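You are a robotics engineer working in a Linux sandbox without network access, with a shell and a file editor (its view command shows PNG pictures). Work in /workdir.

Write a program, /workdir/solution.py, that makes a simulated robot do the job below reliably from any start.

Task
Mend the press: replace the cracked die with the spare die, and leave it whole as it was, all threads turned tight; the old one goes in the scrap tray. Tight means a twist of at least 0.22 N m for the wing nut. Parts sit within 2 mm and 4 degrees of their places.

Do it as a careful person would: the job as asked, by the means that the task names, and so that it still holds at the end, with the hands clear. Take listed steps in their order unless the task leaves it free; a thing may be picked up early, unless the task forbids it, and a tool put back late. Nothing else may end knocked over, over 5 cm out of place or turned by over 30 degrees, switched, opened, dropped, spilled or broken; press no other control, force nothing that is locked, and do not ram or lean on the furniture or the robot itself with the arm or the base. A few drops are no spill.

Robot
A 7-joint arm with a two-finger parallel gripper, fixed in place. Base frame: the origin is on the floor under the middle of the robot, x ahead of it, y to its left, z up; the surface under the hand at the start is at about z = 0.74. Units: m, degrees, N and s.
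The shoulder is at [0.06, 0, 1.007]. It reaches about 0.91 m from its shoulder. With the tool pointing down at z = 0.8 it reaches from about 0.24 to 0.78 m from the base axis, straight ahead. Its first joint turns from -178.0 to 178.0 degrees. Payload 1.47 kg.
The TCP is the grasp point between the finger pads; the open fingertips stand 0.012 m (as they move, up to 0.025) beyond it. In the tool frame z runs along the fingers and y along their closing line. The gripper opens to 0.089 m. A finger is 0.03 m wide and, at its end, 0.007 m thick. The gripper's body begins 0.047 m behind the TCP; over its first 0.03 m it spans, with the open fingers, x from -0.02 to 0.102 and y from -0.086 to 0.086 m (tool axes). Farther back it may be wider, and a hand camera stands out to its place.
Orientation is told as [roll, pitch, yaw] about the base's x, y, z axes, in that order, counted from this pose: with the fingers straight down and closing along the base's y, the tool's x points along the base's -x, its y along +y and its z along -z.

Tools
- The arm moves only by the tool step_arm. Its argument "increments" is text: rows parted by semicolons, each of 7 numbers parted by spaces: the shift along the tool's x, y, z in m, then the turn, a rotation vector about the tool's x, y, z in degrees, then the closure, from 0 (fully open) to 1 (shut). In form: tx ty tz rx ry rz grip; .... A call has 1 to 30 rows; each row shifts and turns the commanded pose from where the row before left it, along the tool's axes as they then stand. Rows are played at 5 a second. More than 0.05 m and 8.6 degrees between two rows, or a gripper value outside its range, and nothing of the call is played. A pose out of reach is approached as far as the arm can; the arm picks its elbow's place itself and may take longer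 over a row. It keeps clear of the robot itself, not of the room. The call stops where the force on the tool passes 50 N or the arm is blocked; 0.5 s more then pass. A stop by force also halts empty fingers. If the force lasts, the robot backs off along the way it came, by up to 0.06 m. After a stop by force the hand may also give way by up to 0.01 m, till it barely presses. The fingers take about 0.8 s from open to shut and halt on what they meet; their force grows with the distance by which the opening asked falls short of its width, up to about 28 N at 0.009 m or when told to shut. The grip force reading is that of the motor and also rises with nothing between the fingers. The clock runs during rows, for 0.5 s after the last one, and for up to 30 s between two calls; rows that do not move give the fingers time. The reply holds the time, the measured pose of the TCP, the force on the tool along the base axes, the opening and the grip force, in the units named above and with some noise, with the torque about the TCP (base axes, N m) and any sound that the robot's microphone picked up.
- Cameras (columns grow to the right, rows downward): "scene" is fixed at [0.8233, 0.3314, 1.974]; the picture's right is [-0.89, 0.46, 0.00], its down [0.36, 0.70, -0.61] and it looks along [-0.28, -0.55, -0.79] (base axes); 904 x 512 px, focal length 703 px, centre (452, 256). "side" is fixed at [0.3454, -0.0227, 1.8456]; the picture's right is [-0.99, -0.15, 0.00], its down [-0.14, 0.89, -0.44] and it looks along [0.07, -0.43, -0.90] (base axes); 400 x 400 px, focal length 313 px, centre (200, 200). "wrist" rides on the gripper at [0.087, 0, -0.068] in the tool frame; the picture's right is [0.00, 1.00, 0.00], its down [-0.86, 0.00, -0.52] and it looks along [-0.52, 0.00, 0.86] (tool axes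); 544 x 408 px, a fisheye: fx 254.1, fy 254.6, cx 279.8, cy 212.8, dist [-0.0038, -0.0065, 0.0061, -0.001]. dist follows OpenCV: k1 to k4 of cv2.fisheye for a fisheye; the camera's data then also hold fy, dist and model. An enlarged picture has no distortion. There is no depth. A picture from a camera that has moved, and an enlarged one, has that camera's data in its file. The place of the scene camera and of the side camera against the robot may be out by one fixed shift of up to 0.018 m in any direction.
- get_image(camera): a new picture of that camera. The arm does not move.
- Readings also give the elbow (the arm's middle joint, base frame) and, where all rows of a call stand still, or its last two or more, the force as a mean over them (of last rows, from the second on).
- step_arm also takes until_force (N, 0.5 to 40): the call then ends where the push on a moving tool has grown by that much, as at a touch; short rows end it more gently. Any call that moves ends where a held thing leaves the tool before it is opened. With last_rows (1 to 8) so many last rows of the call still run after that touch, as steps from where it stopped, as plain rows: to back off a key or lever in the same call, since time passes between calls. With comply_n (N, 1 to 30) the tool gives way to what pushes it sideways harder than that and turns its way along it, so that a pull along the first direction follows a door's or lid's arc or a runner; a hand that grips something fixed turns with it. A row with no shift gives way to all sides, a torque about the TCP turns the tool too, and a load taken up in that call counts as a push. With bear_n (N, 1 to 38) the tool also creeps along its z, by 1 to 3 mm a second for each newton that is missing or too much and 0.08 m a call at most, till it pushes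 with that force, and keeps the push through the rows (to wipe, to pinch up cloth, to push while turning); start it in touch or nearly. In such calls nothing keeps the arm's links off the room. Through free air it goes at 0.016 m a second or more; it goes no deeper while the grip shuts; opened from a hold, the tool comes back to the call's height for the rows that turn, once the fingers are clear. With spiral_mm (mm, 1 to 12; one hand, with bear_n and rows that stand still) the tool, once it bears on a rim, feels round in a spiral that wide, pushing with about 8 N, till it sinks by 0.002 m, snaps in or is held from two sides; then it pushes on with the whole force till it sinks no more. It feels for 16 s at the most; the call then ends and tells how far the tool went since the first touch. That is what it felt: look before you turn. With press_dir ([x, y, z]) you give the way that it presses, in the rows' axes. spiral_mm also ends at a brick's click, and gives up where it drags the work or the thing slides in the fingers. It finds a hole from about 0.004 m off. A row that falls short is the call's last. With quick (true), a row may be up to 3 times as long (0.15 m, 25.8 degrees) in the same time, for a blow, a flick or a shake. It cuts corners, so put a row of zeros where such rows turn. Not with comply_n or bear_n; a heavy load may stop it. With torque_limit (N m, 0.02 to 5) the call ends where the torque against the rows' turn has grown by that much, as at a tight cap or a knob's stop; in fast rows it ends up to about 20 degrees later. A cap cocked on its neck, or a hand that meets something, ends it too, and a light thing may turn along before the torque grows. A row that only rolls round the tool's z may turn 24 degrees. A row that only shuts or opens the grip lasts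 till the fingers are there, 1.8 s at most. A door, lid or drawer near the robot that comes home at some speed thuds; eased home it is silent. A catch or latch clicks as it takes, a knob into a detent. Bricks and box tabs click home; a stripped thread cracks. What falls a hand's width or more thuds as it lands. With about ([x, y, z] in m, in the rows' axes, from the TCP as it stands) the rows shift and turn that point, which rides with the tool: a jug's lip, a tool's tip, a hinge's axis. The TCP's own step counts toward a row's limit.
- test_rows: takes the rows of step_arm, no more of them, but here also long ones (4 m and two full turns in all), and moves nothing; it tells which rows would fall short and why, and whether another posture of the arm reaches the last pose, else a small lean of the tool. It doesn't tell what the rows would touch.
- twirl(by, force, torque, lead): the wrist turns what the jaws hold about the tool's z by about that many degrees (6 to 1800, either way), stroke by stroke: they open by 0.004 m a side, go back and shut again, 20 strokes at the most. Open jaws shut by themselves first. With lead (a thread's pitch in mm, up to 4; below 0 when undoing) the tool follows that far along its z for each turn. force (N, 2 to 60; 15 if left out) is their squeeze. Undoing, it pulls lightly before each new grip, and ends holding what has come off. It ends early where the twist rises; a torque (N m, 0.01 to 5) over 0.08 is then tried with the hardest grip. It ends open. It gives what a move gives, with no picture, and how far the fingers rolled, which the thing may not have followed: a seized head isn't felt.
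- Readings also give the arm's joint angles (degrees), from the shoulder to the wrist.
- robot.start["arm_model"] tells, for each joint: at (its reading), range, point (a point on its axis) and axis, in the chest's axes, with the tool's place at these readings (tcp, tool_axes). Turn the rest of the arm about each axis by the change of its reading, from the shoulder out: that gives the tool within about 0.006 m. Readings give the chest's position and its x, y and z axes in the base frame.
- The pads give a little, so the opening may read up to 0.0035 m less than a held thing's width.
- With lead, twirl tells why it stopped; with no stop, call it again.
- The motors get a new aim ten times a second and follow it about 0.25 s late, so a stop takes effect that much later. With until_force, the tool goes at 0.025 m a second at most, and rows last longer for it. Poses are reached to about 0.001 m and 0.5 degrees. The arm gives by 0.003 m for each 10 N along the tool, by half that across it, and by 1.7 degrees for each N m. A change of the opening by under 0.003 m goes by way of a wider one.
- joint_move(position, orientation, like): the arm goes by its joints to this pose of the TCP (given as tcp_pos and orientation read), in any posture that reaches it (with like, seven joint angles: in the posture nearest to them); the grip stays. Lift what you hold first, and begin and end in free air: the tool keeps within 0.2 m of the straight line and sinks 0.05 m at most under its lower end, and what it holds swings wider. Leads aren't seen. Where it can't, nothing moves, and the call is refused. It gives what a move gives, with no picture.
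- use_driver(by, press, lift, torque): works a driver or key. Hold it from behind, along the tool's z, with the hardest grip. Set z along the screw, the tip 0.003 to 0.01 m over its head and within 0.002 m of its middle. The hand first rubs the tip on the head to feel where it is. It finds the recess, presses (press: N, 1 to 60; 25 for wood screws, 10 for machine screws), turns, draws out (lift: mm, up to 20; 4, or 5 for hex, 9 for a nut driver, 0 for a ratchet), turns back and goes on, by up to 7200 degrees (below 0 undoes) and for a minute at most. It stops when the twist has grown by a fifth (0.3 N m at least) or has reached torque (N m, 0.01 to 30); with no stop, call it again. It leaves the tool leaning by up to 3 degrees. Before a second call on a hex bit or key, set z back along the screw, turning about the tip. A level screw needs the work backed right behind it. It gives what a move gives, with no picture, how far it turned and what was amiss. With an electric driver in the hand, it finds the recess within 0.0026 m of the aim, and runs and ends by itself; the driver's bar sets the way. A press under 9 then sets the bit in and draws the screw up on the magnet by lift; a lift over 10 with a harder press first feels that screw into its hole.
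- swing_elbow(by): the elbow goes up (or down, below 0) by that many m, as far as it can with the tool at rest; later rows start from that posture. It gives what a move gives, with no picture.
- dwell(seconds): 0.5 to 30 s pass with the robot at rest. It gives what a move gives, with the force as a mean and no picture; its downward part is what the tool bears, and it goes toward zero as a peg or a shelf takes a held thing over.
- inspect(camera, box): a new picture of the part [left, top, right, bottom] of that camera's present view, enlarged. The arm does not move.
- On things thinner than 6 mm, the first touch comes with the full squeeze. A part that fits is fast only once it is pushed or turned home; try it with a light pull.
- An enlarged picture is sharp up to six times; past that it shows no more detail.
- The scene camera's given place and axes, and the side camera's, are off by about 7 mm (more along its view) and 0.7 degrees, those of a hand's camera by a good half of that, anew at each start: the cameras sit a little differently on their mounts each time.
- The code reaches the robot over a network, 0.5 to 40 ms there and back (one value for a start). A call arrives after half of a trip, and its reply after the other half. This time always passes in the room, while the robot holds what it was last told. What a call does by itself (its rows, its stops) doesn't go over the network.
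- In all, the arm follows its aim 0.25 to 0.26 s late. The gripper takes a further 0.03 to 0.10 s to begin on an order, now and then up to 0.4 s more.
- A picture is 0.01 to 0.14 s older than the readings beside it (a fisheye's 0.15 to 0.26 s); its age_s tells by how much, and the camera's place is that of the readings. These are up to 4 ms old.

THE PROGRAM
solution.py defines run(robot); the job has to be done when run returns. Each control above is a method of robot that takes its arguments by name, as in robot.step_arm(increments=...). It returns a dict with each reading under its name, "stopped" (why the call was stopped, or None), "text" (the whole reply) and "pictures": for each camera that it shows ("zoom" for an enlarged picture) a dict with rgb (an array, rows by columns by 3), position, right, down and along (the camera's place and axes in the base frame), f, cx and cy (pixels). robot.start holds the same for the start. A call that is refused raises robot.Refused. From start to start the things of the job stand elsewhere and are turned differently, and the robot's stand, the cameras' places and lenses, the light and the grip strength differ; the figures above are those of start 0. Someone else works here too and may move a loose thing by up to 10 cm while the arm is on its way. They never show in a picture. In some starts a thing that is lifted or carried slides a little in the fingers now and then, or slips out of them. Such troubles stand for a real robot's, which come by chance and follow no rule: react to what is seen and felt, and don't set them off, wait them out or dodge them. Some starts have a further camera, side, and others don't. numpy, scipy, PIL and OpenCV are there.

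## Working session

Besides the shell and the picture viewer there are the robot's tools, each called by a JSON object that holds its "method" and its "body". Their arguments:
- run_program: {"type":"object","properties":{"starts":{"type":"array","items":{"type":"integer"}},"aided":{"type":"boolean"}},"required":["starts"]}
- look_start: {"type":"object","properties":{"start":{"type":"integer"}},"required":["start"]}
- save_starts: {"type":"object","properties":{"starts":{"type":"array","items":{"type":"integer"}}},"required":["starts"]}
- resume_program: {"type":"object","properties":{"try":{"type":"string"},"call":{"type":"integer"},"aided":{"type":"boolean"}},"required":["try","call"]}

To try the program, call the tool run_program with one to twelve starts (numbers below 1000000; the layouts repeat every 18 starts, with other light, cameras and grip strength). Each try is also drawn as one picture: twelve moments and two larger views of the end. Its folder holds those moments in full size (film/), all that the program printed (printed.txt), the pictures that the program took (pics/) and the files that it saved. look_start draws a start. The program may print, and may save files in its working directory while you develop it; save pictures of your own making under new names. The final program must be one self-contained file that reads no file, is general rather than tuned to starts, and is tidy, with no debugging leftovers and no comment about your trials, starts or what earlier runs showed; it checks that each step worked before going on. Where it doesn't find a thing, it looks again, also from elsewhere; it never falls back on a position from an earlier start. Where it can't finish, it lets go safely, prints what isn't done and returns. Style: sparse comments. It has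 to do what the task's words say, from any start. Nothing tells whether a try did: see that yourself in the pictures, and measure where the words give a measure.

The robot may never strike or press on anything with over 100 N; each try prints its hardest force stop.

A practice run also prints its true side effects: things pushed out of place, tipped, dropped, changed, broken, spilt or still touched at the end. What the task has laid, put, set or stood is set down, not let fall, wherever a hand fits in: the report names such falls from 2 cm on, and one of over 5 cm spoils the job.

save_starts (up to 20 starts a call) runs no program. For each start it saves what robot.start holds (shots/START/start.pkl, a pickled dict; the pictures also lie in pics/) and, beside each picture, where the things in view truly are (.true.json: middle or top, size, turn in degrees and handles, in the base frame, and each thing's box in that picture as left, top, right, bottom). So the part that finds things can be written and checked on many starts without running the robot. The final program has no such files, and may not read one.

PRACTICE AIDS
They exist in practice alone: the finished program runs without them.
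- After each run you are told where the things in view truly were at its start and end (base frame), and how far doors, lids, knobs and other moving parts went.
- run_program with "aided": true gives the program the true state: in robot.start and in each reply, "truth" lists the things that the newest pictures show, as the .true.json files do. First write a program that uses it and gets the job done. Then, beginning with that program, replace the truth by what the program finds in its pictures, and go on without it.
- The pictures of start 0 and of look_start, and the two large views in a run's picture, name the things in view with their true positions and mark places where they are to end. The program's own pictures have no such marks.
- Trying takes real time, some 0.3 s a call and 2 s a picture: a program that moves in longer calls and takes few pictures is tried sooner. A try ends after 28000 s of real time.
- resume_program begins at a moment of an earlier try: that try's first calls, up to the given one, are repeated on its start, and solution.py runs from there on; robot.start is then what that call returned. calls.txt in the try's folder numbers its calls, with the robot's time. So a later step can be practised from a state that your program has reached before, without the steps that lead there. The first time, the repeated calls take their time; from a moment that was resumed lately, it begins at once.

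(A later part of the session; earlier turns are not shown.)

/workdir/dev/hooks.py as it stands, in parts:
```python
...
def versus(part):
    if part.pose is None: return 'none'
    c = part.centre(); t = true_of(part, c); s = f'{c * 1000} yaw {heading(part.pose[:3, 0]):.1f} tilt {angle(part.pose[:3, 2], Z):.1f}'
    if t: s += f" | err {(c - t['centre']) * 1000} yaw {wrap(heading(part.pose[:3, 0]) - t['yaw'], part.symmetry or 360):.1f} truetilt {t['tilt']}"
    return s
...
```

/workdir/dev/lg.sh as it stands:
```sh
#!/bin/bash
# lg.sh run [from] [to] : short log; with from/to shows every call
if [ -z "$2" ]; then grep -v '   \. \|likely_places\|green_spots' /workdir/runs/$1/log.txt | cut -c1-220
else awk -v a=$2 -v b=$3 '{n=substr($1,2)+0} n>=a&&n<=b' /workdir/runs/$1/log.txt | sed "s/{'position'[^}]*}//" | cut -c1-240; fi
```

```bash
cd /workdir; dev/lg.sh 022_start18 | grep -v SLID | sed 's/truetilt/tt/' | cut -c1-200; for s in 18 25 32 41; do echo $s; grep -c SLID runs/022_start$s/log.txt; done
```

```text
[0 0] ===== 0 survey_table
[15 17] calibrate True [ 332.45 -480.73  836.5 ] yaw 45.1 tilt 0.0 | err [0.45 0.27 0.5 ] yaw 0.1 tt 0 mount [ 1.23  0.84 -9.86] [ 0.12 -0.37 -0.26] (1.3s) [0.64 0.75]
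[20 27] feel_height 0.7387499999999999 [ 332.45 -480.73  834.25] yaw 45.1 tilt 0.0 | err [ 0.45  0.27 -1.75] yaw 0.1 tt 0 (0.0s) []
[25 36] find scrap tray [ 173.9  -632.84  753.4 ] yaw 45.2 tilt 0.1 | err [ 0.9   0.16 -1.6 ] yaw 0.2 tt 0 (6.6s) [0.64 0.42 0.42 0.39 0.38]
[29 46] find spare die [ 520.26 -540.28  749.73] yaw 37.6 tilt 0.0 | err [ 1.26 -0.28 -1.27] yaw 0.6 tt 0 (7.7s) [0.88 0.73 0.88 0.73 0.47]
[29 46] ===== 1 take_off first wing nut
[29 46] choose first wing nut (-135, 0, None) (0.0s) []
[33 52] sight first wing nut True [ 289.77 -523.58  927.59] yaw 45.3 tilt 0.0 | err [-0.23 -0.58 -1.41] yaw 0.3 tt 0 (0.1s) [0.77]
[36 55] settle [-0.27  0.19  0.86] [ 0.07 -0.08  0.2 ] (0.0s) []
[79 146] choose first wing nut (84, 0, (array([ 0.21, -0.37,  0.74]), 120)) (0.1s) []
[83 153] sight_held first wing nut [ 213.07 -371.09  796.12] yaw 120.2 tilt 1.1 | err [ 0.07 -0.09 -0.88] yaw 0.2 tt 0 inhand [-1.43  0.01 38.22] [  1.03  -0.49 -57.29] (0.0s) [0.79]
[88 159] sight first wing nut True [ 212.92 -370.52  749.91] yaw 120.3 tilt 0.2 | err [ 0.92  0.48 -1.09] yaw 0.3 tt 0 (0.4s) [0.65 0.65 0.65 0.4  0.37 0.65]
[88 159] ===== 2 take_off second wing nut
[88 159] choose second wing nut (-135, 0, None) (0.0s) []
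[93 166] sight second wing nut True [ 374.24 -438.6   927.63] yaw 45.3 tilt 0.0 | err [-0.76  0.4  -1.37] yaw 0.3 tt 0 (0.4s) [0.67 0.67 0.67 0.67 0.4  0.41]
[95 169] settle [-0.14 -0.2   0.82] [-0.14 -0.   -0.16] (0.0s) []
[138 260] choose second wing nut (97, 0, (array([ 0.27, -0.31,  0.74]), 120)) (0.3s) []
[142 267] sight_held second wing nut [ 271.25 -311.42  793.96] yaw 119.7 tilt 0.9 | err [ 0.25 -0.42 -1.04] yaw -0.3 tt 0 inhand [-1.32 -0.   38.88] [  1.12  -0.63 -57.29] (0.0s) [0.74]
[147 272] sight second wing nut True [ 273.11 -311.95  750.41] yaw 120.5 tilt 0.2 | err [ 0.11 -0.95 -0.59] yaw 0.5 tt 0 (0.4s) [0.64 0.64 0.64 0.41 0.65 0.4 ]
[147 272] ===== 3 take_off bridge
[147 272] choose bridge (-45, 0, None) (0.0s) []
[152 279] sight bridge True [ 332.38 -480.67  935.06] yaw 45.2 tilt 0.0 | err [ 0.38  0.33 -0.94] yaw 0.2 tt 0 (0.1s) [0.78]
[156 284] settle [-0.54 -0.33  0.01] [-0.07  0.11 -0.12] (0.0s) []
[158 287] choose bridge (-45, 0, (array([ 0.51, -0.3 ,  0.76]), 60)) (0.1s) []
[162 293] sight_held bridge [ 511.78 -301.13  833.24] yaw 59.9 tilt 0.1 | err [ 0.78 -0.13 -1.76] yaw -0.1 tt 0 inhand [-0.06 -0.21 85.18] [ -0.03   0.06 -57.3 ] (0.1s) [0.79]
[167 300] sight bridge True [ 513.27 -300.83  787.06] yaw 59.9 tilt 0.1 | err [ 0.27  0.17 -0.94] yaw -0.1 tt 0 (0.1s) [0.76]
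[167 300] ===== 4 take_off barrel
[167 300] choose barrel (-82, 0, None) (0.6s) []
[172 305] sight barrel True [ 332.5  -481.24  861.03] yaw 45.1 tilt 0.1 | err [ 0.5  -0.24 -0.97] yaw -179.9 tt 0 (0.1s) [0.84]
[174 309] settle [-0.22  0.47  0.16] [0.2  0.02 0.03] (0.0s) []
[176 312] choose barrel (-82, 0, (array([ 0.34, -0.26,  0.74]), 90)) (0.4s) []
[180 318] sight_held barrel [ 341.67 -261.14  828.69] yaw 89.9 tilt 0.1 | err [ 0.67 -0.14 -1.31] yaw 179.9 tt 0 inhand [ 0.18  0.18 88.61] [  0.05  -0.24 -57.3 ] (0.1s) [0.79]
[185 324] sight barrel True [ 342.97 -260.25  782.49] yaw 89.8 tilt 0.1 | err [-0.03  0.75 -1.51] yaw 179.8 tt 0 (0.1s) [0.78]
[185 324] ===== 5 scrap cracked die
[185 324] choose cracked die (-97, 0, None) (0.4s) []
[190 330] sight cracked die True [ 331.96 -480.42  813.61] yaw 45.1 tilt 0.1 | err [-0.04  0.58 -1.39] yaw 0.1 tt 0 (0.1s) [0.79]
[194 335] settle [ 0.13 -0.01  0.1 ] [ 0.16 -0.03 -0.01] (0.0s) []
[196 338] choose cracked die (-97, 0, (array([ 0.17, -0.63,  0.75]), 60)) (0.2s) []
[200 343] sight_held cracked die [ 175.2  -632.26  797.86] yaw 60.1 tilt 0.6 | err [ 0.2  -0.26 -1.14] yaw 0.1 tt 1 inhand [-0.25 -0.09 27.14] [ -0.68  -0.08 -57.3 ] (0.0s) [0.8]
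[205 349] sight cracked die True [ 174.54 -632.31  754.3 ] yaw 60.2 tilt 0.0 | err [ 0.54  0.69 -0.7 ] yaw 0.2 tt 0 (0.1s) [0.73]
[205 349] ===== 6 put_on spare die
[205 349] choose spare die (-45, 0, (array([ 0.33, -0.48,  0.81]), -15)) (1.0s) []
[210 356] sight spare die True [ 519.74 -540.84  749.48] yaw 37.5 tilt 0.1 | err [ 0.74 -0.84 -1.52] yaw 0.5 tt 0 (0.4s) [0.58 0.58 0.45 0.45 0.58 0.58]
[215 362] settle [-0.52 -0.48  0.03] [-0.09  0.2   0.02] (0.0s) []
[221 371] sight_held spare die [ 333.76 -479.33  840.59] yaw -15.2 tilt 1.2 | err [ 0.76  0.67 -1.41] yaw -0.2 tt 0 inhand [-1.29 -0.35 26.81] [  1.15   0.15 -57.29] (0.4s) [0.6  0.6  0.6  0.59 0.59 0
[221 371] sight press True [ 332.3  -481.6   834.25] yaw 45.0 tilt 0.0 | err [ 0.3  -0.6  -1.75] yaw 0.0 tt 0 (0.3s) [0.62 0.62 0.62 0.62 0.15 0.21]
[223 374] settle [-0.13 -0.09  0.12] [ 0.23 -0.18 -0.23] (0.0s) []
[226 376] sight_held spare die [ 332.2  -484.39  823.45] yaw -15.3 tilt 1.2 | err [ 0.2  -1.39  0.45] yaw -0.3 tt 1 inhand [ 0.77 -0.41 24.97] [ -0.1   0.3 -57.3] (0.4s) [0.65 0.65 0.65 0.64 0.64 0.65
[226 376] sight press True [ 332.61 -481.52  834.25] yaw 45.0 tilt 0.0 | err [ 0.61 -0.52 -1.75] yaw 0.0 tt 0 (0.0s) [0.71]
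[231 382] settle [-0.23  0.06 -0.05] [ 0.26 -0.33  0.04] (0.0s) []
[238 388] settle [ 0.33 -0.54  0.2 ] [-0.06  0.31 -0.36] (0.0s) []
[245 396] settle [-0.12 -0.27  1.1 ] [-0.1   0.02  0.04] (0.0s) []
[249 400] settle [ 0.21 -0.13  0.1 ] [-0.1   0.02  0.04] (0.0s) []
[256 406] settle [-0.03 -0.2   0.5 ] [-0.1   0.02  0.04] (0.0s) []
[260 411] sight spare die True [ 331.98 -480.74  814.28] yaw -14.7 tilt 0.1 | err [-0.02 -0.74 -0.72] yaw 0.3 tt 0 (0.1s) [0.82]
[260 411] ===== 7 put_on barrel
[260 411] choose barrel (-38, 0, (array([ 0.33, -0.48,  0.82]), 45)) (1.9s) []
[265 418] sight barrel False [ 342.97 -260.25  782.49] yaw 89.8 tilt 0.1 | err [-46.03 -34.25  -1.51] yaw -179.2 tt 0 (0.2s) [0.01 0.05]
[268 420] find barrel [ 407.61 -212.09  782.76] yaw -0.0 tilt 0.0 | err [ 0.61 -0.09 -1.24] yaw 93.0 tt 0 (0.8s) [0.81]
[268 420] choose barrel (-45, 0, (array([ 0.33, -0.48,  0.82]), 45)) (1.8s) []
[272 426] sight barrel True [ 406.8  -212.53  782.72] yaw 1.1 tilt 0.1 | err [-0.2  -0.53 -1.28] yaw 94.1 tt 0 (0.1s) [0.8]
[275 431] settle [ 0.37 -0.08  1.07] [ 0.02 -0.06 -0.02] (0.0s) []
[281 439] sight_held barrel [ 331.76 -479.49  890.23] yaw 45.0 tilt 0.1 | err [-0.24 -0.49 -0.77] yaw 94.0 tt 0 inhand [-0.49 -0.01 89.17] [  0.05  -0.08 -57.3 ] (0.0s) [0.78]
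[281 439] sight press True [ 331.53 -479.97  834.25] yaw 45.1 tilt 0.0 | err [-0.47  1.03 -1.75] yaw 0.1 tt 0 (0.1s) [0.75]
[286 444] settle [ 0.36 -0.69  0.18] [-0.08  0.05 -0.21] (0.0s) []
[290 449] sight barrel True [ 331.69 -480.26  860.7 ] yaw 46.1 tilt 0.1 | err [ 0.69 -0.26 -1.3 ] yaw 95.1 tt 0 (0.1s) [0.85]
[290 449] ===== 8 put_on bridge
[290 449] choose bridge (-30, 0, (array([ 0.33, -0.48,  0.9 ]), 45)) (0.0s) []
[295 455] sight bridge True [ 513.22 -300.53  786.84] yaw 59.9 tilt 0.1 | err [ 0.22  0.47 -1.16] yaw -0.1 tt 0 (0.1s) [0.77]
[298 459] settle [0.14 0.03 0.04] [ 0.07 -0.01  0.12] (0.0s) []
[304 466] sight_held bridge [ 331.25 -481.73  981.99] yaw 44.9 tilt 0.3 | err [ 0.25  0.27 -1.01] yaw -0.1 tt 0 inhand [ 0.1   0.19 85.24] [ -0.34  -0.29 -57.3 ] (0.1s) [0.76]
[304 466] sight press True [ 332.48 -480.56  834.25] yaw 45.2 tilt 0.0 | err [ 0.48  0.44 -1.75] yaw 0.2 tt 0 (0.1s) [0.79]
[309 471] settle [ 0.41  0.72 -0.09] [-0.23  0.04 -0.41] (0.0s) []
[313 477] sight bridge True [ 332.35 -480.28  935.05] yaw 45.1 tilt 0.2 | err [ 0.35 -0.28 -0.95] yaw 0.1 tt 0 (0.1s) [0.77]
[313 477] ===== 9 put_on first wing nut
[313 477] choose first wing nut (-60, 0, (array([ 0.29, -0.52,  0.92]), 45)) (0.2s) []
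[317 482] sight first wing nut True [ 213.04 -370.67  749.91] yaw 120.4 tilt 0.2 | err [ 1.04  0.33 -1.09] yaw 0.4 tt 0 (0.4s) [0.64 0.64 0.4  0.64 0.36 0.64]
[320 486] settle [ 0.08 -0.38 -0.36] [-0.05  0.1  -0.01] (0.0s) []
[326 495] sight_held first wing nut [ 290.84 -524.91  961.02] yaw 45.3 tilt 0.5 | err [-0.16  0.09 -0.98] yaw 0.3 tt 0 inhand [-0.88 -0.19 38.63] [  0.7    0.03 -57.3 ] (0.0s) [0.81]
[326 495] sight press True [ 332.35 -479.98  834.25] yaw 45.2 tilt 0.0 | err [ 0.35  1.02 -1.75] yaw 0.2 tt 0 (0.4s) [0.67 0.67 0.36 0.21 0.26 0.26]
[329 498] settle [ 0.15 -0.19 -0.29] [-0.16  0.12  0.18] (0.0s) []
[336 506] sight first wing nut True [ 289.5  -523.25  935.06] yaw -36.7 tilt 0.8 | err [-0.5  -0.25 -0.94] yaw 0.3 tt 0 (0.1s) [0.74]
[336 506] choose first wing nut (-37, 1, None) (0.0s) []
[341 513] sight first wing nut True [ 289.87 -523.54  935.04] yaw -36.7 tilt 0.7 | err [-0.13 -0.54 -0.96] yaw 0.3 tt 0 (0.1s) [0.7]
[344 517] settle [-0.21 -0.23  0.31] [-0.07  0.05 -0.02] (0.0s) []
[382 599] sight first wing nut True [ 289.71 -523.66  928.47] yaw -90.7 tilt 0.6 | err [-0.29 -0.66 -0.53] yaw 0.3 tt 0 (0.4s) [0.7 0.7 0.7 0.4 0.7 0.4]
[382 599] ===== 10 put_on second wing nut
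[382 599] choose second wing nut (-59, 0, (array([ 0.37, -0.44,  0.92]), 45)) (0.2s) []
[387 605] sight second wing nut True [ 272.99 -311.61  750.41] yaw 120.5 tilt 0.2 | err [-0.01 -0.61 -0.59] yaw 0.5 tt 0 (0.4s) [0.64 0.64 0.37 0.39 0.64 0.64]
[392 611] settle [0.42 0.28 0.04] [-0.07 -0.06 -0.26] (0.0s) []
[398 619] sight_held second wing nut [ 372.92 -439.74  961.25] yaw 45.5 tilt 0.6 | err [-0.08  0.26 -0.75] yaw 0.5 tt 0 inhand [ 0.27 -0.1  39.2 ] [  0.61  -0.04 -57.3 ] (0.0s) [0.67]
[398 619] sight press True [ 332.01 -480.68  834.25] yaw 45.0 tilt 0.0 | err [ 0.01  0.32 -1.75] yaw 0.0 tt 0 (0.4s) [0.62 0.7  0.23 0.23 0.18 0.2 ]
[403 624] settle [-0.01  0.45  0.15] [ 0.03 -0.4  -0.08] (0.0s) []
[406 627] sight_held second wing nut [ 377.13 -437.06  942.39] yaw 44.9 tilt 0.5 | err [ 0.13 -0.06 -0.61] yaw 0.9 tt 0 inhand [ 0.06 -0.1  39.26] [  0.81  -0.12 -57.29] (0.3s) [0.58 0.56 0.   0.53 0.
[406 627] sight press True [ 332.18 -480.9   834.25] yaw 45.0 tilt 0.0 | err [ 0.18  0.1  -1.75] yaw 0.0 tt 0 (0.0s) [0.7]
[411 631] settle [-0.31  0.3   0.24] [0.24 0.08 0.39] (0.0s) []
[432 673] Traceback (most recent call last):
  File "solution.py", line 1274, in run
    step(*parts)
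    ~~~~^^^^^^^^
  File "solution.py", line 1156, in put_on
    self.start_thread()
    ~~~~~~~~~~~~~~~~~^^
  File "solution.py", line 1096, in start_thread
    raise Trouble(f"the {self.held.name} does not take the thread")
<run_path>.Trouble: the second wing nut does not take the thread

18
35
25
14
32
342
41
10
```

```bash
cd /workdir; for s in 18 25 32 41; do grep "calibrate\|feel_h" runs/022_start$s/log.txt | cut -c1-170; done;  dev/lg.sh 022_start18 16 21 | cut -c1-190; dev/lg.sh 022_start18 221 260 | grep -v "sight\|settle"| cut -c1-170;
```

```text
[15 17] calibrate True [ 332.45 -480.73  836.5 ] yaw 45.1 tilt 0.0 | err [0.45 0.27 0.5 ] yaw 0.1 truetilt 0 mount [ 1.23  0.84 -9.86] [ 0.12 -0.37 -0.26] (1.3s) [0.64 0.
[20 27] feel_height 0.7387499999999999 [ 332.45 -480.73  834.25] yaw 45.1 tilt 0.0 | err [ 0.45  0.27 -1.75] yaw 0.1 truetilt 0 (0.0s) []
[15 18] calibrate True [525.08  44.99 836.76] yaw 90.2 tilt 0.0 | err [ 0.08 -0.01  0.76] yaw 0.2 truetilt 0 mount [0.66 3.61 0.25] [ 0.19  0.23 -0.25] (1.3s) [0.62 0.72]
[20 29] feel_height 0.7387499999999999 [525.08  44.99 834.25] yaw 90.2 tilt 0.0 | err [ 0.08 -0.01 -1.75] yaw 0.2 truetilt 0 (0.0s) []
[15 18] calibrate True [ 438.28 -445.59  835.36] yaw 45.1 tilt 0.0 | err [ 0.28  0.41 -0.64] yaw 0.1 truetilt 0 mount [ 0.52 -1.69 -7.38] [0.54 0.04 0.15] (1.3s) [0.61 0.
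[20 28] feel_height 0.73885 [ 438.28 -445.59  834.35] yaw 45.1 tilt 0.0 | err [ 0.28  0.41 -1.65] yaw 0.1 truetilt 0 (0.0s) []
[15 18] calibrate True [ 473.68 -410.08  836.24] yaw 45.2 tilt 0.0 | err [-0.32 -0.08  0.24] yaw 0.2 truetilt 0 mount [2.26 0.25 2.7 ] [0.17 0.09 0.08] (1.3s) [0.68 0.77]
[20 29] feel_height 0.73895 [ 473.68 -410.08  834.45] yaw 45.2 tilt 0.0 | err [-0.32 -0.08 -1.55] yaw 0.2 truetilt 0 (0.0s) []
[16 20]    . step_ 2  [0.2887, -0.508, 1.0461] [0.0, 0.2, -0.5] F [-0.01, -0.18, -0.03] M [0.01, 0.0, 0.01] op 0.0002 j -4.2 114.0  
[17 23]    . joint 1  [0.3321, -0.4811, 1.0365] [0.1, 0.1, 119.7] F [0.5, 0.0, 0.7] M [0.01, -0.02, -0.01] op 0.0002 j 1.3 0.2  
[18 24]    . step_ 2  [0.3322, -0.4811, 1.0231] [0.1, 0.1, 119.6] F [-0.4, -0.4, 0.7] M [0.0, 0.01, 0.0] op 0.0002 j 1.2 0.2  
[19 26]    . step_ 10 {'until_force': 2} [0.3317, -0.4807, 1.0082] [0.1, 0.1, 119.6] F [-0.2, -0.4, 0.7] M [-0.01, 0.04, -0.02] op 0.0002 j 1.0 0.2 STOP stopped in row 10: the force on the t
[20 27]    . step_ 1  [0.3319, -0.481, 1.0298] [0.1, 0.1, 119.6] F [-0.3, -0.4, 0.4] M [-0.02, 0.03, -0.01] op 0.0002 j 0.8 0.1  
[20 27] feel_height 0.7387499999999999 [ 332.45 -480.73  834.25] yaw 45.1 tilt 0.0 | err [ 0.45  0.27 -1.75] yaw 0.1 truetilt 0 (0.0s) []
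[20 27] likely_places scrap tray 1 [(0.58, [0.177, -0.634])] (1.4s) []
[20 27] likely_places scrap tray 1 [(0.28, [0.172, -0.632])] (1.4s) []
[20 27] likely_places scrap tray 1 [(0.56, [0.177, -0.635])] (1.4s) []
[20 27] likely_places scrap tray 1 [(0.58, [0.172, -0.632])] (1.3s) []
[21 33]    . step_ 1  [0.3323, -0.4812, 1.0338] [0.1, 0.1, 119.6] F [0.5, 0.2, -0.7] M [0.02, 0.01, 0.02] op 0.0002 j 0.8 0.1  
[222 373]    . step_ 1  [0.3323, -0.482, 0.8661] [-0.1, 1.0, 82.4] F [0.3, 0.0, -2.0] M [0.01, -0.01, -0.02] op 0.0458 j -3.7 36.5  
[222 373]       SLID spare die [ 0.88  0.68 -1.71] [0.332, -0.482, 0.844] 1
[223 374]    . step_ 3  [0.3318, -0.4824, 0.8477] [0.0, 0.9, 82.4] F [-0.1, 0.2, -1.7] M [0.01, 0.01, -0.01] op 0.0458 j -3.8 36.3  
[223 374]       SLID spare die [ 0.46  0.2  -2.12] [0.332, -0.482, 0.826] 1
[224 375]    . step_ 8 {'until_force': 3} [0.332, -0.4821, 0.8439] [0.0, 0.9, 82.4] F [-0.6, 1.2, -2.6] M [-0.01, -0.01, 0.01] op 0.0458 j -3.8 36.3 STOP stopped in row 5
[224 375]       SLID spare die [ 0.78  0.36 -1.91] [0.332, -0.482, 0.822] 1
[225 376]    . step_ 2  [0.3319, -0.4832, 0.8454] [-0.1, 1.0, 82.4] F [0.4, -0.6, -2.9] M [0.01, -0.04, 0.03] op 0.0458 j -3.9 36.2  
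[227 377]    . step_ 1  [0.3326, -0.4812, 0.8447] [0.5, -0.1, 82.9] F [0.5, 0.8, -3.4] M [-0.02, 0.03, 0.01] op 0.0458 j -3.7 35.7  
[227 377]       SLID spare die [-1.84  0.95 -0.26] [0.332, -0.48, 0.823] 0
[228 378]    . step_ 2  [0.3328, -0.4813, 0.8442] [0.5, 0.0, 82.9] F [0.0, 0.2, -1.9] M [0.0, -0.02, 0.0] op 0.0458 j -3.7 35.7  
[229 379]    . step_ 2  [0.3327, -0.4804, 0.8445] [0.5, 0.0, 82.9] F [-0.5, -1.8, -1.6] M [-0.03, 0.02, -0.02] op 0.0458 j -3.7 35.8  
[230 380]    . step_ 2  [0.3322, -0.4806, 0.844] [0.0, 0.0, 82.4] F [-1.1, -1.1, -2.2] M [-0.02, 0.02, 0.0] op 0.0458 j -3.7 35.9  
[231 382]    . step_ 2  [0.3322, -0.4807, 0.844] [0.0, -0.4, 82.8] F [-0.6, -3.1, -1.8] M [-0.05, 0.03, -0.01] op 0.0458 j -3.6 35.2  
[232 383]    . step_ 7 {'until_force': 3} [0.3321, -0.4813, 0.8422] [0.1, -0.4, 82.9] F [0.0, -1.6, -4.1] M [-0.06, 0.0, 0.02] op 0.0458 j -3.6 35.0 STOP stopped in row 2
[233 384]    . step_ 2  [0.3322, -0.48, 0.8456] [0.1, -0.5, 82.9] F [0.1, -0.2, -1.7] M [0.02, 0.0, -0.02] op 0.0458 j -3.6 35.1  
[234 385]    . step_ 1  [0.3327, -0.4809, 0.845] [0.1, 0.0, 82.9] F [0.1, -0.8, -2.1] M [-0.01, 0.0, 0.01] op 0.0458 j -3.7 35.3  
[235 386]    . step_ 2  [0.3327, -0.481, 0.8451] [0.1, 0.0, 82.9] F [0.24, -0.11, -2.0] M [0.0, 0.0, 0.01] op 0.0458 j -3.7 35.3  
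[236 386]    . step_ 2  [0.3327, -0.481, 0.8451] [0.1, 0.0, 82.9] F [0.8, 0.5, -2.3] M [-0.01, 0.0, 0.01] op 0.0458 j -3.7 35.3  
[237 387]    . step_ 2  [0.3327, -0.481, 0.8442] [0.6, 0.0, 82.9] F [-0.2, 0.5, -2.9] M [0.02, -0.01, -0.01] op 0.0458 j -3.9 35.8  
[238 388]    . step_ 2  [0.3327, -0.4818, 0.8444] [0.6, 0.0, 82.4] F [1.0, 0.6, -2.2] M [-0.02, 0.04, 0.01] op 0.0458 j -4.0 36.2  
[239 389]    . step_ 7 {'until_force': 3} [0.3325, -0.4821, 0.8439] [0.6, 0.0, 82.4] F [0.9, 1.4, -2.1] M [-0.01, 0.01, -0.02] op 0.0458 j -4.1 36.1 STOP stopped in row 3
[240 390]    . step_ 2  [0.3318, -0.4813, 0.8456] [0.6, 0.0, 82.4] F [0.6, -0.3, -2.0] M [0.03, 0.02, 0.02] op 0.0458 j -4.1 36.1  
[241 391]    . step_ 1  [0.3325, -0.4799, 0.8462] [0.3, 0.0, 82.8] F [0.3, 0.4, -2.8] M [0.05, 0.01, -0.01] op 0.0458 j -3.9 35.6  
[242 392]    . step_ 2  [0.3326, -0.48, 0.8463] [0.3, 0.0, 82.8] F [0.15, 0.11, -2.35] M [0.01, 0.02, 0.03] op 0.0458 j -3.9 35.6  
[243 393]    . step_ 2  [0.3326, -0.4812, 0.8458] [0.3, 0.0, 82.8] F [-0.3, -0.4, -1.9] M [0.02, -0.01, 0.01] op 0.0458 j -4.0 35.5  
[243 393]       SLID spare die [-2.01  0.03 -0.17] [0.333, -0.48, 0.824] 0
[244 394]    . step_ 2  [0.3337, -0.4812, 0.8461] [0.3, 0.0, 82.8] F [0.2, -0.1, -2.4] M [0.01, 0.01, 0.04] op 0.0458 j -3.9 35.6  
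[245 396]    . step_ 2  [0.3328, -0.4811, 0.847] [0.3, 0.0, 82.8] F [-0.4, -0.6, -1.7] M [-0.04, 0.07, 0.02] op 0.0458 j -4.0 35.5  
[246 397]    . step_ 8 {'until_force': 3} [0.3329, -0.4817, 0.8431] [0.3, 0.0, 82.8] F [-0.3, 0.1, -1.7] M [-0.01, 0.02, -0.01] op 0.0458 j -4.1 35.5 STOP stopped in row 
[247 398]    . step_ 2  [0.3327, -0.4815, 0.8449] [0.3, 0.0, 82.8] F [0.0, -0.1, -3.2] M [0.03, -0.04, 0.01] op 0.0458 j -4.1 35.5  
[248 399]    . step_ 1  [0.3327, -0.4804, 0.8452] [0.3, 0.0, 82.8] F [0.3, -0.7, -2.4] M [0.04, -0.02, 0.02] op 0.0458 j -4.1 35.5  
[249 400]    . step_ 2  [0.3327, -0.4804, 0.8452] [0.3, 0.0, 82.8] F [-0.4, 0.17, -2.44] M [0.01, 0.02, -0.01] op 0.0458 j -4.1 35.5  
[250 401]    . step_ 7 {'until_force': 3} [0.3328, -0.4814, 0.8436] [0.4, 0.1, 82.8] F [-2.2, -1.1, -1.5] M [-0.07, 0.12, 0.02] op 0.0458 j -4.2 35.6 STOP stopped in row 
[251 402]    . step_ 2  [0.3334, -0.4799, 0.8464] [0.3, 0.0, 82.8] F [-0.2, -0.7, -1.9] M [-0.01, 0.0, 0.0] op 0.0458 j -4.2 35.6  
[252 403]    . step_ 1  [0.3321, -0.4812, 0.8456] [0.3, 0.0, 82.8] F [0.0, 0.0, -2.3] M [-0.01, -0.01, 0.0] op 0.0458 j -4.2 35.4  
[252 403]       SLID spare die [-1.94  0.53 -0.37] [0.332, -0.48, 0.824] 0
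[253 404]    . step_ 2  [0.3322, -0.4811, 0.8456] [0.3, 0.0, 82.8] F [-0.36, -0.09, -2.14] M [0.0, 0.01, 0.02] op 0.0458 j -4.2 35.4  
[254 404]    . step_ 2  [0.3322, -0.4811, 0.8456] [0.3, 0.0, 82.8] F [0.0, -0.8, -2.7] M [-0.01, -0.02, 0.02] op 0.0458 j -4.2 35.4  
[255 405]    . step_ 2  [0.3308, -0.4807, 0.8457] [0.3, 0.0, 82.8] F [0.5, -0.7, -2.2] M [-0.03, -0.04, 0.0] op 0.0458 j -4.2 35.3  
[256 406]    . step_ 2  [0.3319, -0.4809, 0.8461] [0.3, 0.0, 82.8] F [-0.3, 0.6, -1.6] M [0.04, 0.02, 0.01] op 0.0458 j -4.2 35.4  
[257 408]    . step_ 7 {'until_force': 3} [0.3321, -0.4809, 0.8371] [0.2, 0.0, 82.8] F [-0.7, -0.4, -1.9] M [-0.03, -0.01, 0.03] op 0.0458 j -4.3 35.3 STOP stopped in row
[258 409]    . step_ 2  [0.3321, -0.4809, 0.8371] [0.2, 0.0, 82.8] F [0.09, -0.47, -0.3] M [0.01, 0.0, 0.0] op 0.0643 j -4.3 35.3  
[259 411]    . step_ 4  [0.3328, -0.4817, 0.8785] [0.2, 0.0, 82.8] F [0.0, -0.8, -0.6] M [0.03, 0.01, -0.03] op 0.0643 j -4.8 35.5  
[260 411] ===== 7 put_on barrel
[260 411] choose barrel (-38, 0, (array([ 0.33, -0.48,  0.82]), 45)) (1.9s) []
```

```bash
cd /workdir; dev/lg.sh 022_start18 326 350 | grep -v "sight\|settle"| cut -c1-180;  dev/lg.sh 022_start18 372 382 | grep -v "sight\|settle"| cut -c1-180; dev/lg.sh 022_start18 403 432 | grep -v "sight\|settle"| cut -c1-180
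```

```text
[327 496]    . step_ 1  [0.2892, -0.5241, 0.9888] [0.0, 0.9, 45.2] F [-0.6, -0.6, -1.0] M [0.01, 0.0, 0.01] op 0.004 j -4.8 68.0  
[328 497]    . step_ 3  [0.2897, -0.5241, 0.9701] [0.0, 0.8, 45.2] F [0.4, -0.9, -0.5] M [0.0, 0.01, -0.01] op 0.004 j -4.9 68.0  
[329 498]    . step_ 2  [0.2898, -0.5229, 0.9701] [0.0, 0.9, 45.2] F [0.8, -0.7, -0.6] M [-0.02, -0.02, 0.0] op 0.004 j -4.9 68.0  
[330 500]    . step_ 10 {'until_force': 3} [0.2896, -0.5232, 0.963] [0.0, 0.8, 45.2] F [-0.4, -0.4, -0.2] M [-0.02, -0.02, 0.0] op 0.004 j -5.0 67.9 STOP stopped in row 6: the forc
[331 502]    . step_ 6 {'bear_n': 4} [0.2895, -0.5226, 0.9627] [-0.8, 0.4, -37.0] F [-0.6, -0.4, 3.0] M [0.04, 0.03, -0.01] op 0.004 j -17.5 147.2  
[332 503]    . step_ 4  [0.2894, -0.5226, 0.9627] [-0.7, 0.3, -36.9] F [0.22, -1.1, -3.51] M [0.01, -0.05, -0.02] op 0.004 j -17.6 147.0  
[333 504]    . step_ 1  [0.2894, -0.5226, 0.9627] [-0.7, 0.3, -36.9] F [-0.6, 1.8, 2.1] M [0.08, 0.04, -0.02] op 0.004 j -17.6 147.0  
[334 505]    . step_ 2  [0.2894, -0.5226, 0.9606] [-0.7, 0.3, -36.9] F [-0.49, 0.06, 0.39] M [-0.01, -0.03, 0.02] op 0.0218 j -17.6 147.0  
[335 506]    . step_ 4  [0.2909, -0.5241, 0.9948] [-0.8, 0.3, -36.9] F [-0.8, 0.6, 0.4] M [0.01, 0.0, 0.01] op 0.0218 j -18.1 147.2  
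[336 506] choose first wing nut (-37, 1, None) (0.0s) []
[337 507]    . step_ 2  [0.291, -0.524, 0.9947] [-0.8, 0.3, -36.9] F [-0.27, -0.23, -0.03] M [0.02, 0.0, 0.0] op 0.0218 j -18.0 147.2  
[338 508]    . step_ 2  [0.2919, -0.523, 1.0329] [-0.8, 0.3, -36.9] F [0.3, 0.0, 0.5] M [0.04, 0.01, 0.02] op 0.0218 j -18.5 147.4  
[339 512]    . joint 1  [0.2896, -0.5226, 1.0343] [0.8, 0.2, 143.4] F [-0.6, -0.1, 0.2] M [0.03, 0.02, 0.0] op 0.0218 j -1.1 -29.6  
[340 513]    . step_ 3  [0.2887, -0.5236, 0.9958] [0.7, 0.0, 143.3] F [-0.9, 0.7, -0.2] M [0.03, 0.02, 0.04] op 0.0218 j -1.5 -29.6  
[342 514]    . step_ 1  [0.2895, -0.5239, 0.997] [0.7, 0.0, 143.3] F [-0.5, -0.8, 0.4] M [0.0, 0.01, 0.01] op 0.0218 j -1.4 -29.5  
[343 516]    . step_ 7 {'until_force': 5} [0.2908, -0.5236, 0.9632] [0.7, 0.0, 143.3] F [0.7, 0.0, -0.1] M [0.02, 0.0, 0.01] op 0.0218 j -1.6 -29.4  
[344 517]    . step_ 2  [0.2898, -0.5235, 0.9634] [0.7, 0.0, 143.3] F [-0.1, 0.3, 0.1] M [0.01, 0.0, 0.0] op 0.0218 j -1.7 -29.5  
[345 518]    . step_ 2  [0.29, -0.5231, 0.9633] [0.7, 0.0, 143.3] F [0.33, -0.1, -0.01] M [-0.01, -0.02, 0.01] op 0.0041 j -1.7 -29.5  
[346 520]    . step_ 8 {'torque_limit': 0.2} [0.2892, -0.5229, 0.9625] [-0.3, 0.2, -36.5] F [-1.2, 2.5, 1.3] M [0.13, 0.08, 0.05] op 0.0041 j -25.0 144.3  
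[347 525]    . step_ 14  [0.2892, -0.5234, 0.9628] [0.5, 0.0, 144.0] F [0.0, -0.6, 0.7] M [-0.02, -0.05, 0.03] op 0.022 j -5.3 -31.3  
[348 526]    . step_ 1  [0.2895, -0.5231, 0.9628] [0.4, 0.0, 144.0] F [0.34, 0.89, 0.17] M [0.02, -0.04, -0.02] op 0.0039 j -5.3 -31.3  
[349 528]    . step_ 9 {'torque_limit': 0.2} [0.2896, -0.523, 0.9621] [-0.5, 0.3, -37.6] F [-2.5, 0.1, 1.8] M [0.04, 0.04, 0.04] op 0.0039 j -26.5 145.2  
[350 532]    . step_ 14  [0.2893, -0.523, 0.9627] [0.6, 0.0, 142.5] F [0.2, -0.7, -0.7] M [0.04, 0.03, -0.01] op 0.022 j -3.5 -29.2  
[372 581]    . step_ 1  [0.2895, -0.5228, 0.9573] [0.6, 0.0, 142.1] F [0.4, -0.11, 0.0] M [0.0, 0.04, -0.05] op 0.0038 j -7.0 -29.7  
[373 583]    . step_ 8 {'torque_limit': 0.2} [0.29, -0.5233, 0.957] [-0.4, 0.2, -37.9] F [2.1, 2.6, 0.8] M [0.01, -0.03, 0.01] op 0.0038 j -31.0 143.9  
[374 587]    . step_ 14  [0.2895, -0.5227, 0.9581] [0.6, 0.0, 142.4] F [0.2, 0.3, 0.1] M [-0.03, -0.01, 0.0] op 0.0219 j -9.5 -30.5  
[375 588]    . step_ 1  [0.2893, -0.5227, 0.9578] [0.6, 0.0, 142.4] F [0.31, -0.24, -0.1] M [-0.02, -0.02, 0.01] op 0.0042 j -9.5 -30.6  
[376 590]    . step_ 9 {'torque_limit': 0.2} [0.29, -0.5235, 0.9569] [-0.4, 0.3, -38.2] F [0.1, 3.3, 0.9] M [0.02, -0.02, 0.02] op 0.0042 j -32.8 143.7  
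[377 594]    . step_ 14  [0.2889, -0.523, 0.9567] [0.6, 0.0, 141.9] F [-0.5, 0.5, 0.0] M [0.01, 0.0, -0.03] op 0.0221 j -10.8 -30.4  
[378 595]    . step_ 1  [0.2891, -0.5227, 0.9565] [0.6, 0.0, 141.9] F [0.38, 0.55, 0.06] M [0.02, -0.02, -0.04] op 0.0039 j -10.8 -30.4  
[379 596]    . step_ 3 {'torque_limit': 0.2} [0.2897, -0.5224, 0.9566] [0.3, 0.2, 89.0] F [-0.1, 2.9, 0.8] M [0.2, 0.0, -0.01] op 0.0039 j -14.7 21.5  
[380 597]    . step_ 2  [0.2898, -0.5234, 0.9564] [0.4, 0.7, 89.0] F [0.18, 0.3, 0.21] M [0.0, 0.02, 0.03] op 0.0219 j -14.8 21.6  
[381 599]    . step_ 4  [0.2889, -0.5237, 0.9897] [0.4, 0.7, 89.0] F [-0.5, 0.8, 0.4] M [-0.03, 0.03, -0.02] op 0.0219 j -15.1 21.7  
[382 599] ===== 10 put_on second wing nut
[382 599] choose second wing nut (-59, 0, (array([ 0.37, -0.44,  0.92]), 45)) (0.2s) []
[403 624]    . step_ 2  [0.3748, -0.4372, 0.9711] [-0.3, 0.3, 44.5] F [0.1, 0.5, 0.6] M [0.01, 0.01, 0.01] op 0.004 j -1.4 81.3  
[404 626]    . step_ 10 {'until_force': 3} [0.3761, -0.4379, 0.969] [-0.2, 0.4, 44.5] F [-0.3, -0.4, -0.1] M [0.0, 0.03, -0.01] op 0.004 j -1.4 81.4 STOP stopped in row 3: the forc
[405 627]    . step_ 2  [0.3772, -0.4366, 0.9708] [-0.3, 0.3, 44.5] F [0.7, -1.1, -1.4] M [-0.03, 0.02, 0.01] op 0.004 j -1.3 81.5  
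[407 628]    . step_ 1  [0.3752, -0.4366, 0.9708] [0.1, 0.7, 44.5] F [-0.8, -0.6, -0.2] M [0.0, 0.03, -0.03] op 0.004 j -1.5 81.6  
[408 629]    . step_ 2  [0.3753, -0.4367, 0.9709] [0.1, 0.7, 44.5] F [0.0, 0.26, -0.22] M [-0.04, 0.01, -0.01] op 0.004 j -1.4 81.6  
[409 630]    . step_ 2  [0.3741, -0.4376, 0.9717] [-0.2, 1.0, 44.5] F [0.4, -0.1, -0.2] M [0.0, 0.0, 0.0] op 0.004 j -1.5 81.8  
[410 630]    . step_ 2  [0.375, -0.4387, 0.9716] [-0.2, 1.0, 44.5] F [0.6, 0.2, 0.8] M [0.0, 0.0, -0.01] op 0.004 j -1.5 81.8  
[411 631]    . step_ 2  [0.3746, -0.4376, 0.9713] [0.1, 0.7, 45.0] F [0.0, 0.2, 0.2] M [-0.01, -0.01, 0.02] op 0.004 j -1.5 81.0  
[412 633]    . step_ 10 {'until_force': 3} [0.3748, -0.4378, 0.9637] [0.1, 0.6, 45.0] F [-0.2, 0.1, 0.8] M [0.04, -0.06, 0.02] op 0.004 j -1.6 80.9 STOP stopped in row 6: the force
[413 634]    . step_ 5 {'bear_n': 4} [0.3748, -0.4382, 0.9634] [-0.5, 0.4, -24.5] F [0.0, 0.5, 4.0] M [0.12, 0.26, 0.04] op 0.004 j -9.8 149.0  
[414 636]    . step_ 4  [0.3748, -0.4382, 0.9634] [-0.5, 0.3, -24.5] F [0.59, -0.28, -1.5] M [-0.01, -0.05, 0.0] op 0.004 j -9.8 149.0  
[415 637]    . step_ 4 {'until_force': 2} [0.3748, -0.4382, 0.9634] [-0.6, 0.3, -24.5] F [-0.4, -0.6, 0.2] M [-0.03, -0.04, -0.03] op 0.004 j -9.9 149.0 STOP stopped in row 4: the 
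[416 641]    . step_ 14  [0.3739, -0.4374, 0.9628] [0.7, -0.2, 155.8] F [0.7, 0.5, 0.2] M [-0.01, -0.01, -0.01] op 0.022 j 2.0 -29.1  
[417 642]    . step_ 1  [0.3738, -0.4377, 0.9628] [0.8, -0.2, 155.8] F [0.06, -0.11, 0.2] M [-0.04, 0.0, 0.0] op 0.0041 j 2.0 -29.1  
[418 645]    . step_ 12 {'bear_n': 4} [0.3753, -0.4383, 0.9621] [-0.8, 0.3, -23.5] F [3.3, -1.8, 4.7] M [0.12, 0.12, 0.03] op 0.0041 j -18.3 146.7  
[419 646]    . step_ 4  [0.3752, -0.4383, 0.9622] [-0.8, 0.2, -23.5] F [2.59, -1.65, -0.08] M [-0.02, -0.04, 0.01] op 0.0041 j -18.3 146.6  
[420 647]    . step_ 4 {'until_force': 2} [0.3752, -0.4383, 0.9622] [-0.8, 0.2, -23.5] F [1.2, -1.5, 0.4] M [-0.01, -0.03, 0.06] op 0.0041 j -18.3 146.5 STOP stopped in row 3: the 
[421 651]    . step_ 14  [0.3726, -0.4366, 0.9626] [0.4, -0.1, 156.5] F [0.3, -0.9, -0.2] M [0.0, -0.01, 0.0] op 0.0219 j -5.0 -31.4  
[422 652]    . step_ 1  [0.3725, -0.4369, 0.9624] [0.8, 0.0, 156.5] F [-0.13, -0.78, 0.2] M [-0.02, 0.02, 0.02] op 0.004 j -5.0 -31.2  
[423 655]    . step_ 13 {'bear_n': 4} [0.3763, -0.4387, 0.9618] [-0.7, -0.3, -24.4] F [6.1, -5.9, 4.4] M [0.01, 0.2, 0.02] op 0.004 j -24.7 146.0  
[423 655]       SLID second wing nut [ 2.31  0.14 -1.62] [0.374, -0.438, 0.935] 0
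[424 656]    . step_ 4  [0.3759, -0.4382, 0.9619] [-0.8, -0.4, -24.4] F [5.68, -6.65, -0.03] M [-0.15, -0.11, 0.04] op 0.004 j -24.7 146.0  
[424 656]       SLID second wing nut [ 1.79 -0.11 -1.52] [0.374, -0.438, 0.935] 0
[425 658]    . step_ 4 {'until_force': 2} [0.3762, -0.4385, 0.9618] [-0.8, -0.3, -24.4] F [0.6, -0.7, 0.5] M [0.02, -0.04, 0.01] op 0.004 j -24.8 146.0 STOP stopped in row 3: the f
[425 658]       SLID second wing nut [ 2.14  0.04 -1.62] [0.374, -0.438, 0.935] 0
[426 661]    . step_ 14  [0.3753, -0.437, 0.9615] [0.9, 0.2, 155.4] F [0.0, 0.2, -0.2] M [0.02, 0.0, -0.01] op 0.0221 j -9.8 -30.7  
[427 662]    . step_ 1  [0.3747, -0.4377, 0.9614] [1.0, 0.2, 155.4] F [0.04, -1.32, 0.0] M [-0.05, -0.01, 0.0] op 0.0042 j -9.9 -30.7  
[428 666]    . step_ 13 {'bear_n': 4} [0.374, -0.4375, 0.9607] [-0.7, 0.2, -25.0] F [-4.0, 2.8, 4.4] M [0.06, 0.16, 0.04] op 0.0042 j -29.9 145.5  
[429 667]    . step_ 4  [0.374, -0.4374, 0.9607] [-0.9, 0.1, -24.9] F [-1.97, -0.88, -0.06] M [0.02, 0.19, 0.03] op 0.0042 j -29.9 145.7  
[430 668]    . step_ 4 {'until_force': 2} [0.374, -0.4374, 0.9607] [-0.9, 0.0, -24.9] F [-1.2, -0.4, 0.2] M [0.02, 0.05, -0.02] op 0.0042 j -29.9 145.6 STOP stopped in row 3: the f
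[431 672]    . step_ 14  [0.3751, -0.4385, 0.9598] [0.7, 0.5, 155.1] F [-0.2, -0.5, 0.3] M [0.01, -0.01, 0.01] op 0.0218 j -13.7 -31.5  
[432 673]    . step_ 1  [0.376, -0.4386, 0.9597] [0.7, 0.5, 155.1] F [0.01, 0.34, 0.2] M [0.03, -0.03, 0.01] op 0.0041 j -13.7 -31.5  
[432 673] Traceback (most recent call last):
```

```bash
cd /workdir; dev/lg.sh 022_start25 | grep -v "SLID\|settle\|choose" | sed 's/truetilt/tt/' | cut -c1-200 | sed -n '20,70p'; dev/lg.sh 022_start25 298 310 | cut -c1-200 | head -24
```

```text
[187 337] sight_held barrel [387.03 105.28 824.42] yaw 60.0 tilt 1.6 | err [ 0.03  0.28 -1.58] yaw -173.0 tt 2 inhand [ 1.75  0.34 91.47] [ -1.56  -0.25 -57.28] (0.5s) [0.41 0.78 0.78 0.31 0.78 0.34]
[192 344] sight barrel True [384.98 105.44 782.75] yaw 59.9 tilt 0.1 | err [-0.02  0.44 -1.25] yaw -172.1 tt 0 (0.1s) [0.77]
[192 344] ===== 5 scrap cracked die
[197 350] sight cracked die True [524.76  44.26 813.85] yaw 90.2 tilt 0.0 | err [-0.24 -0.74 -1.15] yaw 0.2 tt 0 (0.1s) [0.85]
[205 362] sight_held cracked die [ 521.95 -177.05  800.08] yaw 0.4 tilt 0.1 | err [-0.05 -0.05 -1.92] yaw 0.4 tt 0 inhand [ 0.25  0.07 26.72] [  0.02  -0.12 -57.3 ] (0.1s) [0.79]
[210 368] sight cracked die True [ 520.92 -178.14  753.52] yaw 0.5 tilt 0.0 | err [-0.08 -0.14 -1.48] yaw 0.5 tt 0 (0.1s) [0.78]
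[210 368] ===== 6 put_on spare die
[215 378] sight spare die False [442.73 239.54 749.76] yaw 35.7 tilt 0.0 | err [-32.27 -76.46  -1.24] yaw 0.7 tt 0 (0.4s) [0.01 0.02 0.02 0.02 0.01 0.01]
[220 382] find spare die [475.33 316.62 749.78] yaw 35.3 tilt 0.0 | err [ 0.33  0.62 -1.22] yaw 0.3 tt 0 (1.4s) [0.86 0.72 0.86 0.72 0.49]
[224 389] sight spare die True [475.56 316.21 749.35] yaw 35.3 tilt 0.1 | err [ 0.56  0.21 -1.65] yaw 0.3 tt 0 (0.1s) [0.86]
[233 402] sight_held spare die [525.27  46.24 842.2 ] yaw -29.7 tilt 0.5 | err [ 0.27  0.24 -1.8 ] yaw 0.3 tt 0 inhand [-0.16 -0.05 26.9 ] [ -0.66  -0.12 -57.3 ] (0.4s) [0.59 0.58 0.58 0.58 0.58 0.58]
[233 402] sight press True [525.89  45.18 834.25] yaw 90.1 tilt 0.0 | err [ 0.89  0.18 -1.75] yaw 0.1 tt 0 (0.3s) [0.58 0.58 0.58 0.43 0.18 0.35]
[238 406] sight_held spare die [526.76  45.24 824.05] yaw -29.8 tilt 1.4 | err [ 0.76 -0.76 -0.95] yaw 0.2 tt 1 inhand [ 0.01 -0.24 26.45] [  0.49   0.36 -57.3 ] (0.4s) [0.59 0.59 0.59 0.59 0.58 0.58]
[238 406] sight press True [525.82  44.74 834.25] yaw 90.1 tilt 0.0 | err [ 0.82 -0.26 -1.75] yaw 0.1 tt 0 (0.3s) [0.68 0.68 0.23 0.68 0.22 0.19]
[245 414] sight spare die True [525.46  44.96 813.82] yaw -29.7 tilt 0.1 | err [ 0.46 -0.04 -1.18] yaw 0.3 tt 0 (0.1s) [0.78]
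[245 414] ===== 7 put_on barrel
[250 422] sight barrel True [385.3  105.47 782.77] yaw 59.8 tilt 0.1 | err [ 0.3   0.47 -1.23] yaw -172.2 tt 0 (0.1s) [0.77]
[258 434] sight_held barrel [525.76  46.19 888.01] yaw 89.9 tilt 0.2 | err [-0.24  0.19 -0.99] yaw -172.1 tt 0 inhand [ 0.39  0.17 87.79] [ -0.07  -0.11 -57.3 ] (0.0s) [0.78]
[258 434] sight press True [524.47  44.91 834.25] yaw 90.2 tilt 0.0 | err [-0.53 -0.09 -1.75] yaw 0.2 tt 0 (0.1s) [0.73]
[264 441] sight barrel True [524.65  45.11 860.42] yaw 91.4 tilt 0.1 | err [-0.35  0.11 -1.58] yaw -171.6 tt 0 (0.1s) [0.83]
[264 441] ===== 8 put_on bridge
[269 447] sight bridge True [584.81 265.41 786.74] yaw 149.9 tilt 0.1 | err [-0.19  0.41 -1.26] yaw -0.1 tt 0 (0.1s) [0.81]
[277 458] sight_held bridge [523.82  44.33 980.43] yaw 87.5 tilt 0.5 | err [-0.18  0.33 -1.57] yaw 0.5 tt 1 inhand [-1.77 -0.07 85.29] [  0.59   0.05 -57.3 ] (0.1s) [0.78]
[277 458] sight press True [525.21  45.49 834.25] yaw 90.3 tilt 0.0 | err [ 0.21  0.49 -1.75] yaw 0.3 tt 0 (0.1s) [0.75]
[286 470] sight bridge True [524.28  45.1  934.6 ] yaw 90.6 tilt 0.1 | err [-0.72  0.1  -1.4 ] yaw 0.6 tt 0 (0.1s) [0.78]
[286 470] ===== 9 put_on first wing nut
[290 475] sight first wing nut True [365.12  45.13 750.08] yaw 179.8 tilt 0.2 | err [ 0.12  0.13 -0.92] yaw -0.2 tt 0 (0.4s) [0.63 0.63 0.4  0.63 0.37 0.63]
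[298 487] sight_held first wing nut [524.19 -14.58 959.53] yaw 90.6 tilt 0.7 | err [ 0.19 -0.58 -1.47] yaw 0.6 tt 0 inhand [ 0.23  0.05 39.52] [  0.71   0.07 -57.3 ] (0.0s) [0.73]
[298 487] sight press True [524.43  44.4  834.25] yaw 90.2 tilt 0.0 | err [-0.57 -0.6  -1.75] yaw 0.2 tt 0 (0.4s) [0.64 0.63 0.34 0.35 0.22 0.13]
[306 494] sight_held first wing nut [524.7  -16.96 954.59] yaw 89.8 tilt 12.2 | err [-0.3   0.04 10.59] yaw 0.8 tt 1 inhand [-1.58  0.1  27.3 ] [ 12.79   0.07 -55.85] (0.3s) [0.63 0.63 0.47 0.62 0.73 
[306 494] sight press True [525.07  44.99 834.25] yaw 90.2 tilt 0.0 | err [ 0.07 -0.01 -1.75] yaw 0.2 tt 0 (0.4s) [0.64 0.64 0.37 0.21 0.24 0.17]
[308 497] Traceback (most recent call last):
  File "solution.py", line 1274, in run
    step(*parts)
    ~~~~^^^^^^^^
  File "solution.py", line 1155, in put_on
    self.insert(place, 0.0075)
    ~~~~~~~~~~~^^^^^^^^^^^^^^^
  File "solution.py", line 1032, in insert
    arm.move(shifted(tool, (gap + 0.002) * Z), 0.01, rest=1)
    ~~~~~~~~^^^^^^^^^^^^^^^^^^^^^^^^^^^^^^^^^^^^^^^^^^^^^^^^
  File "solution.py", line 546, in move
    raise Trouble("the arm fell short of its aim")
<run_path>.Trouble: the arm fell short of its aim

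[298 487] sight_held first wing nut [524.19 -14.58 959.53] yaw 90.6 tilt 0.7 | err [ 0.19 -0.58 -1.47] yaw 0.6 truetilt 0 inhand [ 0.23  0.05 39.52] [  0.71   0.07 -57.3 ] (0.0s) [0.73]
[298 487] sight press True [524.43  44.4  834.25] yaw 90.2 tilt 0.0 | err [-0.57 -0.6  -1.75] yaw 0.2 truetilt 0 (0.4s) [0.64 0.63 0.34 0.35 0.22 0.13]
[299 488]    . step_ 1  [0.5243, -0.0139, 0.9884] [0.0, 0.7, 89.5] F [-0.4, -0.3, 0.1] M [0.01, 0.01, 0.0] op 0.0039 j 1.4 89.4  
[300 489]    . step_ 3  [0.5251, -0.0139, 0.9712] [0.0, 0.7, 89.4] F [-1.4, 0.2, -0.3] M [0.01, -0.01, 0.01] op 0.0039 j 1.4 89.5  
[301 490]    . step_ 2  [0.5243, -0.0147, 0.9713] [0.0, 0.7, 89.4] F [0.3, -0.4, -0.5] M [-0.01, -0.03, -0.01] op 0.0039 j 1.3 89.4  
[302 491]    . step_ 2  [0.5243, -0.0147, 0.9713] [0.0, 0.7, 89.4] F [0.0, -0.4, -0.7] M [0.01, -0.03, 0.01] op 0.0039 j 1.3 89.4  
[303 492]    . step_ 2  [0.5243, -0.0147, 0.9713] [0.0, 0.7, 89.4] F [-0.6, -0.3, -0.1] M [-0.02, 0.0, -0.02] op 0.0039 j 1.3 89.4  
[303 492] settle [-0.4   0.17  0.03] [ 0.01 -0.07 -0.13] (0.0s) []
[304 493]    . step_ 10 {'until_force': 3} [0.5254, -0.0151, 0.9691] [0.1, 0.7, 89.4] F [-0.6, 0.6, 0.6] M [0.04, 0.03, -0.01] op 0.0039 j 1.3 89.3 STOP stopped in row 3: the force on the tool changed
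[305 494]    . step_ 2  [0.5248, -0.0159, 0.9713] [0.0, 0.7, 89.4] F [-0.6, -0.2, -0.4] M [-0.01, -0.02, 0.01] op 0.0039 j 1.3 89.2  
[306 494] sight_held first wing nut [524.7  -16.96 954.59] yaw 89.8 tilt 12.2 | err [-0.3   0.04 10.59] yaw 0.8 truetilt 1 inhand [-1.58  0.1  27.3 ] [ 12.79   0.07 -55.85] (0.3s) [0.63 0.63 0.47 0.62
[306 494] sight press True [525.07  44.99 834.25] yaw 90.2 tilt 0.0 | err [ 0.07 -0.01 -1.75] yaw 0.2 truetilt 0 (0.4s) [0.64 0.64 0.37 0.21 0.24 0.17]
[307 496]    . step_ 2  [0.5264, -0.0107, 0.9715] [0.0, 12.8, 89.8] F [0.9, -1.3, -0.6] M [0.02, 0.03, -0.04] op 0.0039 j 4.4 100.8  
[307 496]       SLID first wing nut [-0.57  0.27 10.51] [0.526, -0.017, 0.945] 13
[308 497]    . step_ 3  [0.5274, -0.0098, 0.9694] [-0.6, 12.9, 89.7] F [-1.6, 0.4, 15.9] M [-0.02, 0.12, 0.01] op 0.0039 j 4.5 101.2  
[308 497]       SLID first wing nut [-0.69  0.54 10.39] [0.527, -0.016, 0.943] 13
[308 497] Traceback (most recent call last):
```

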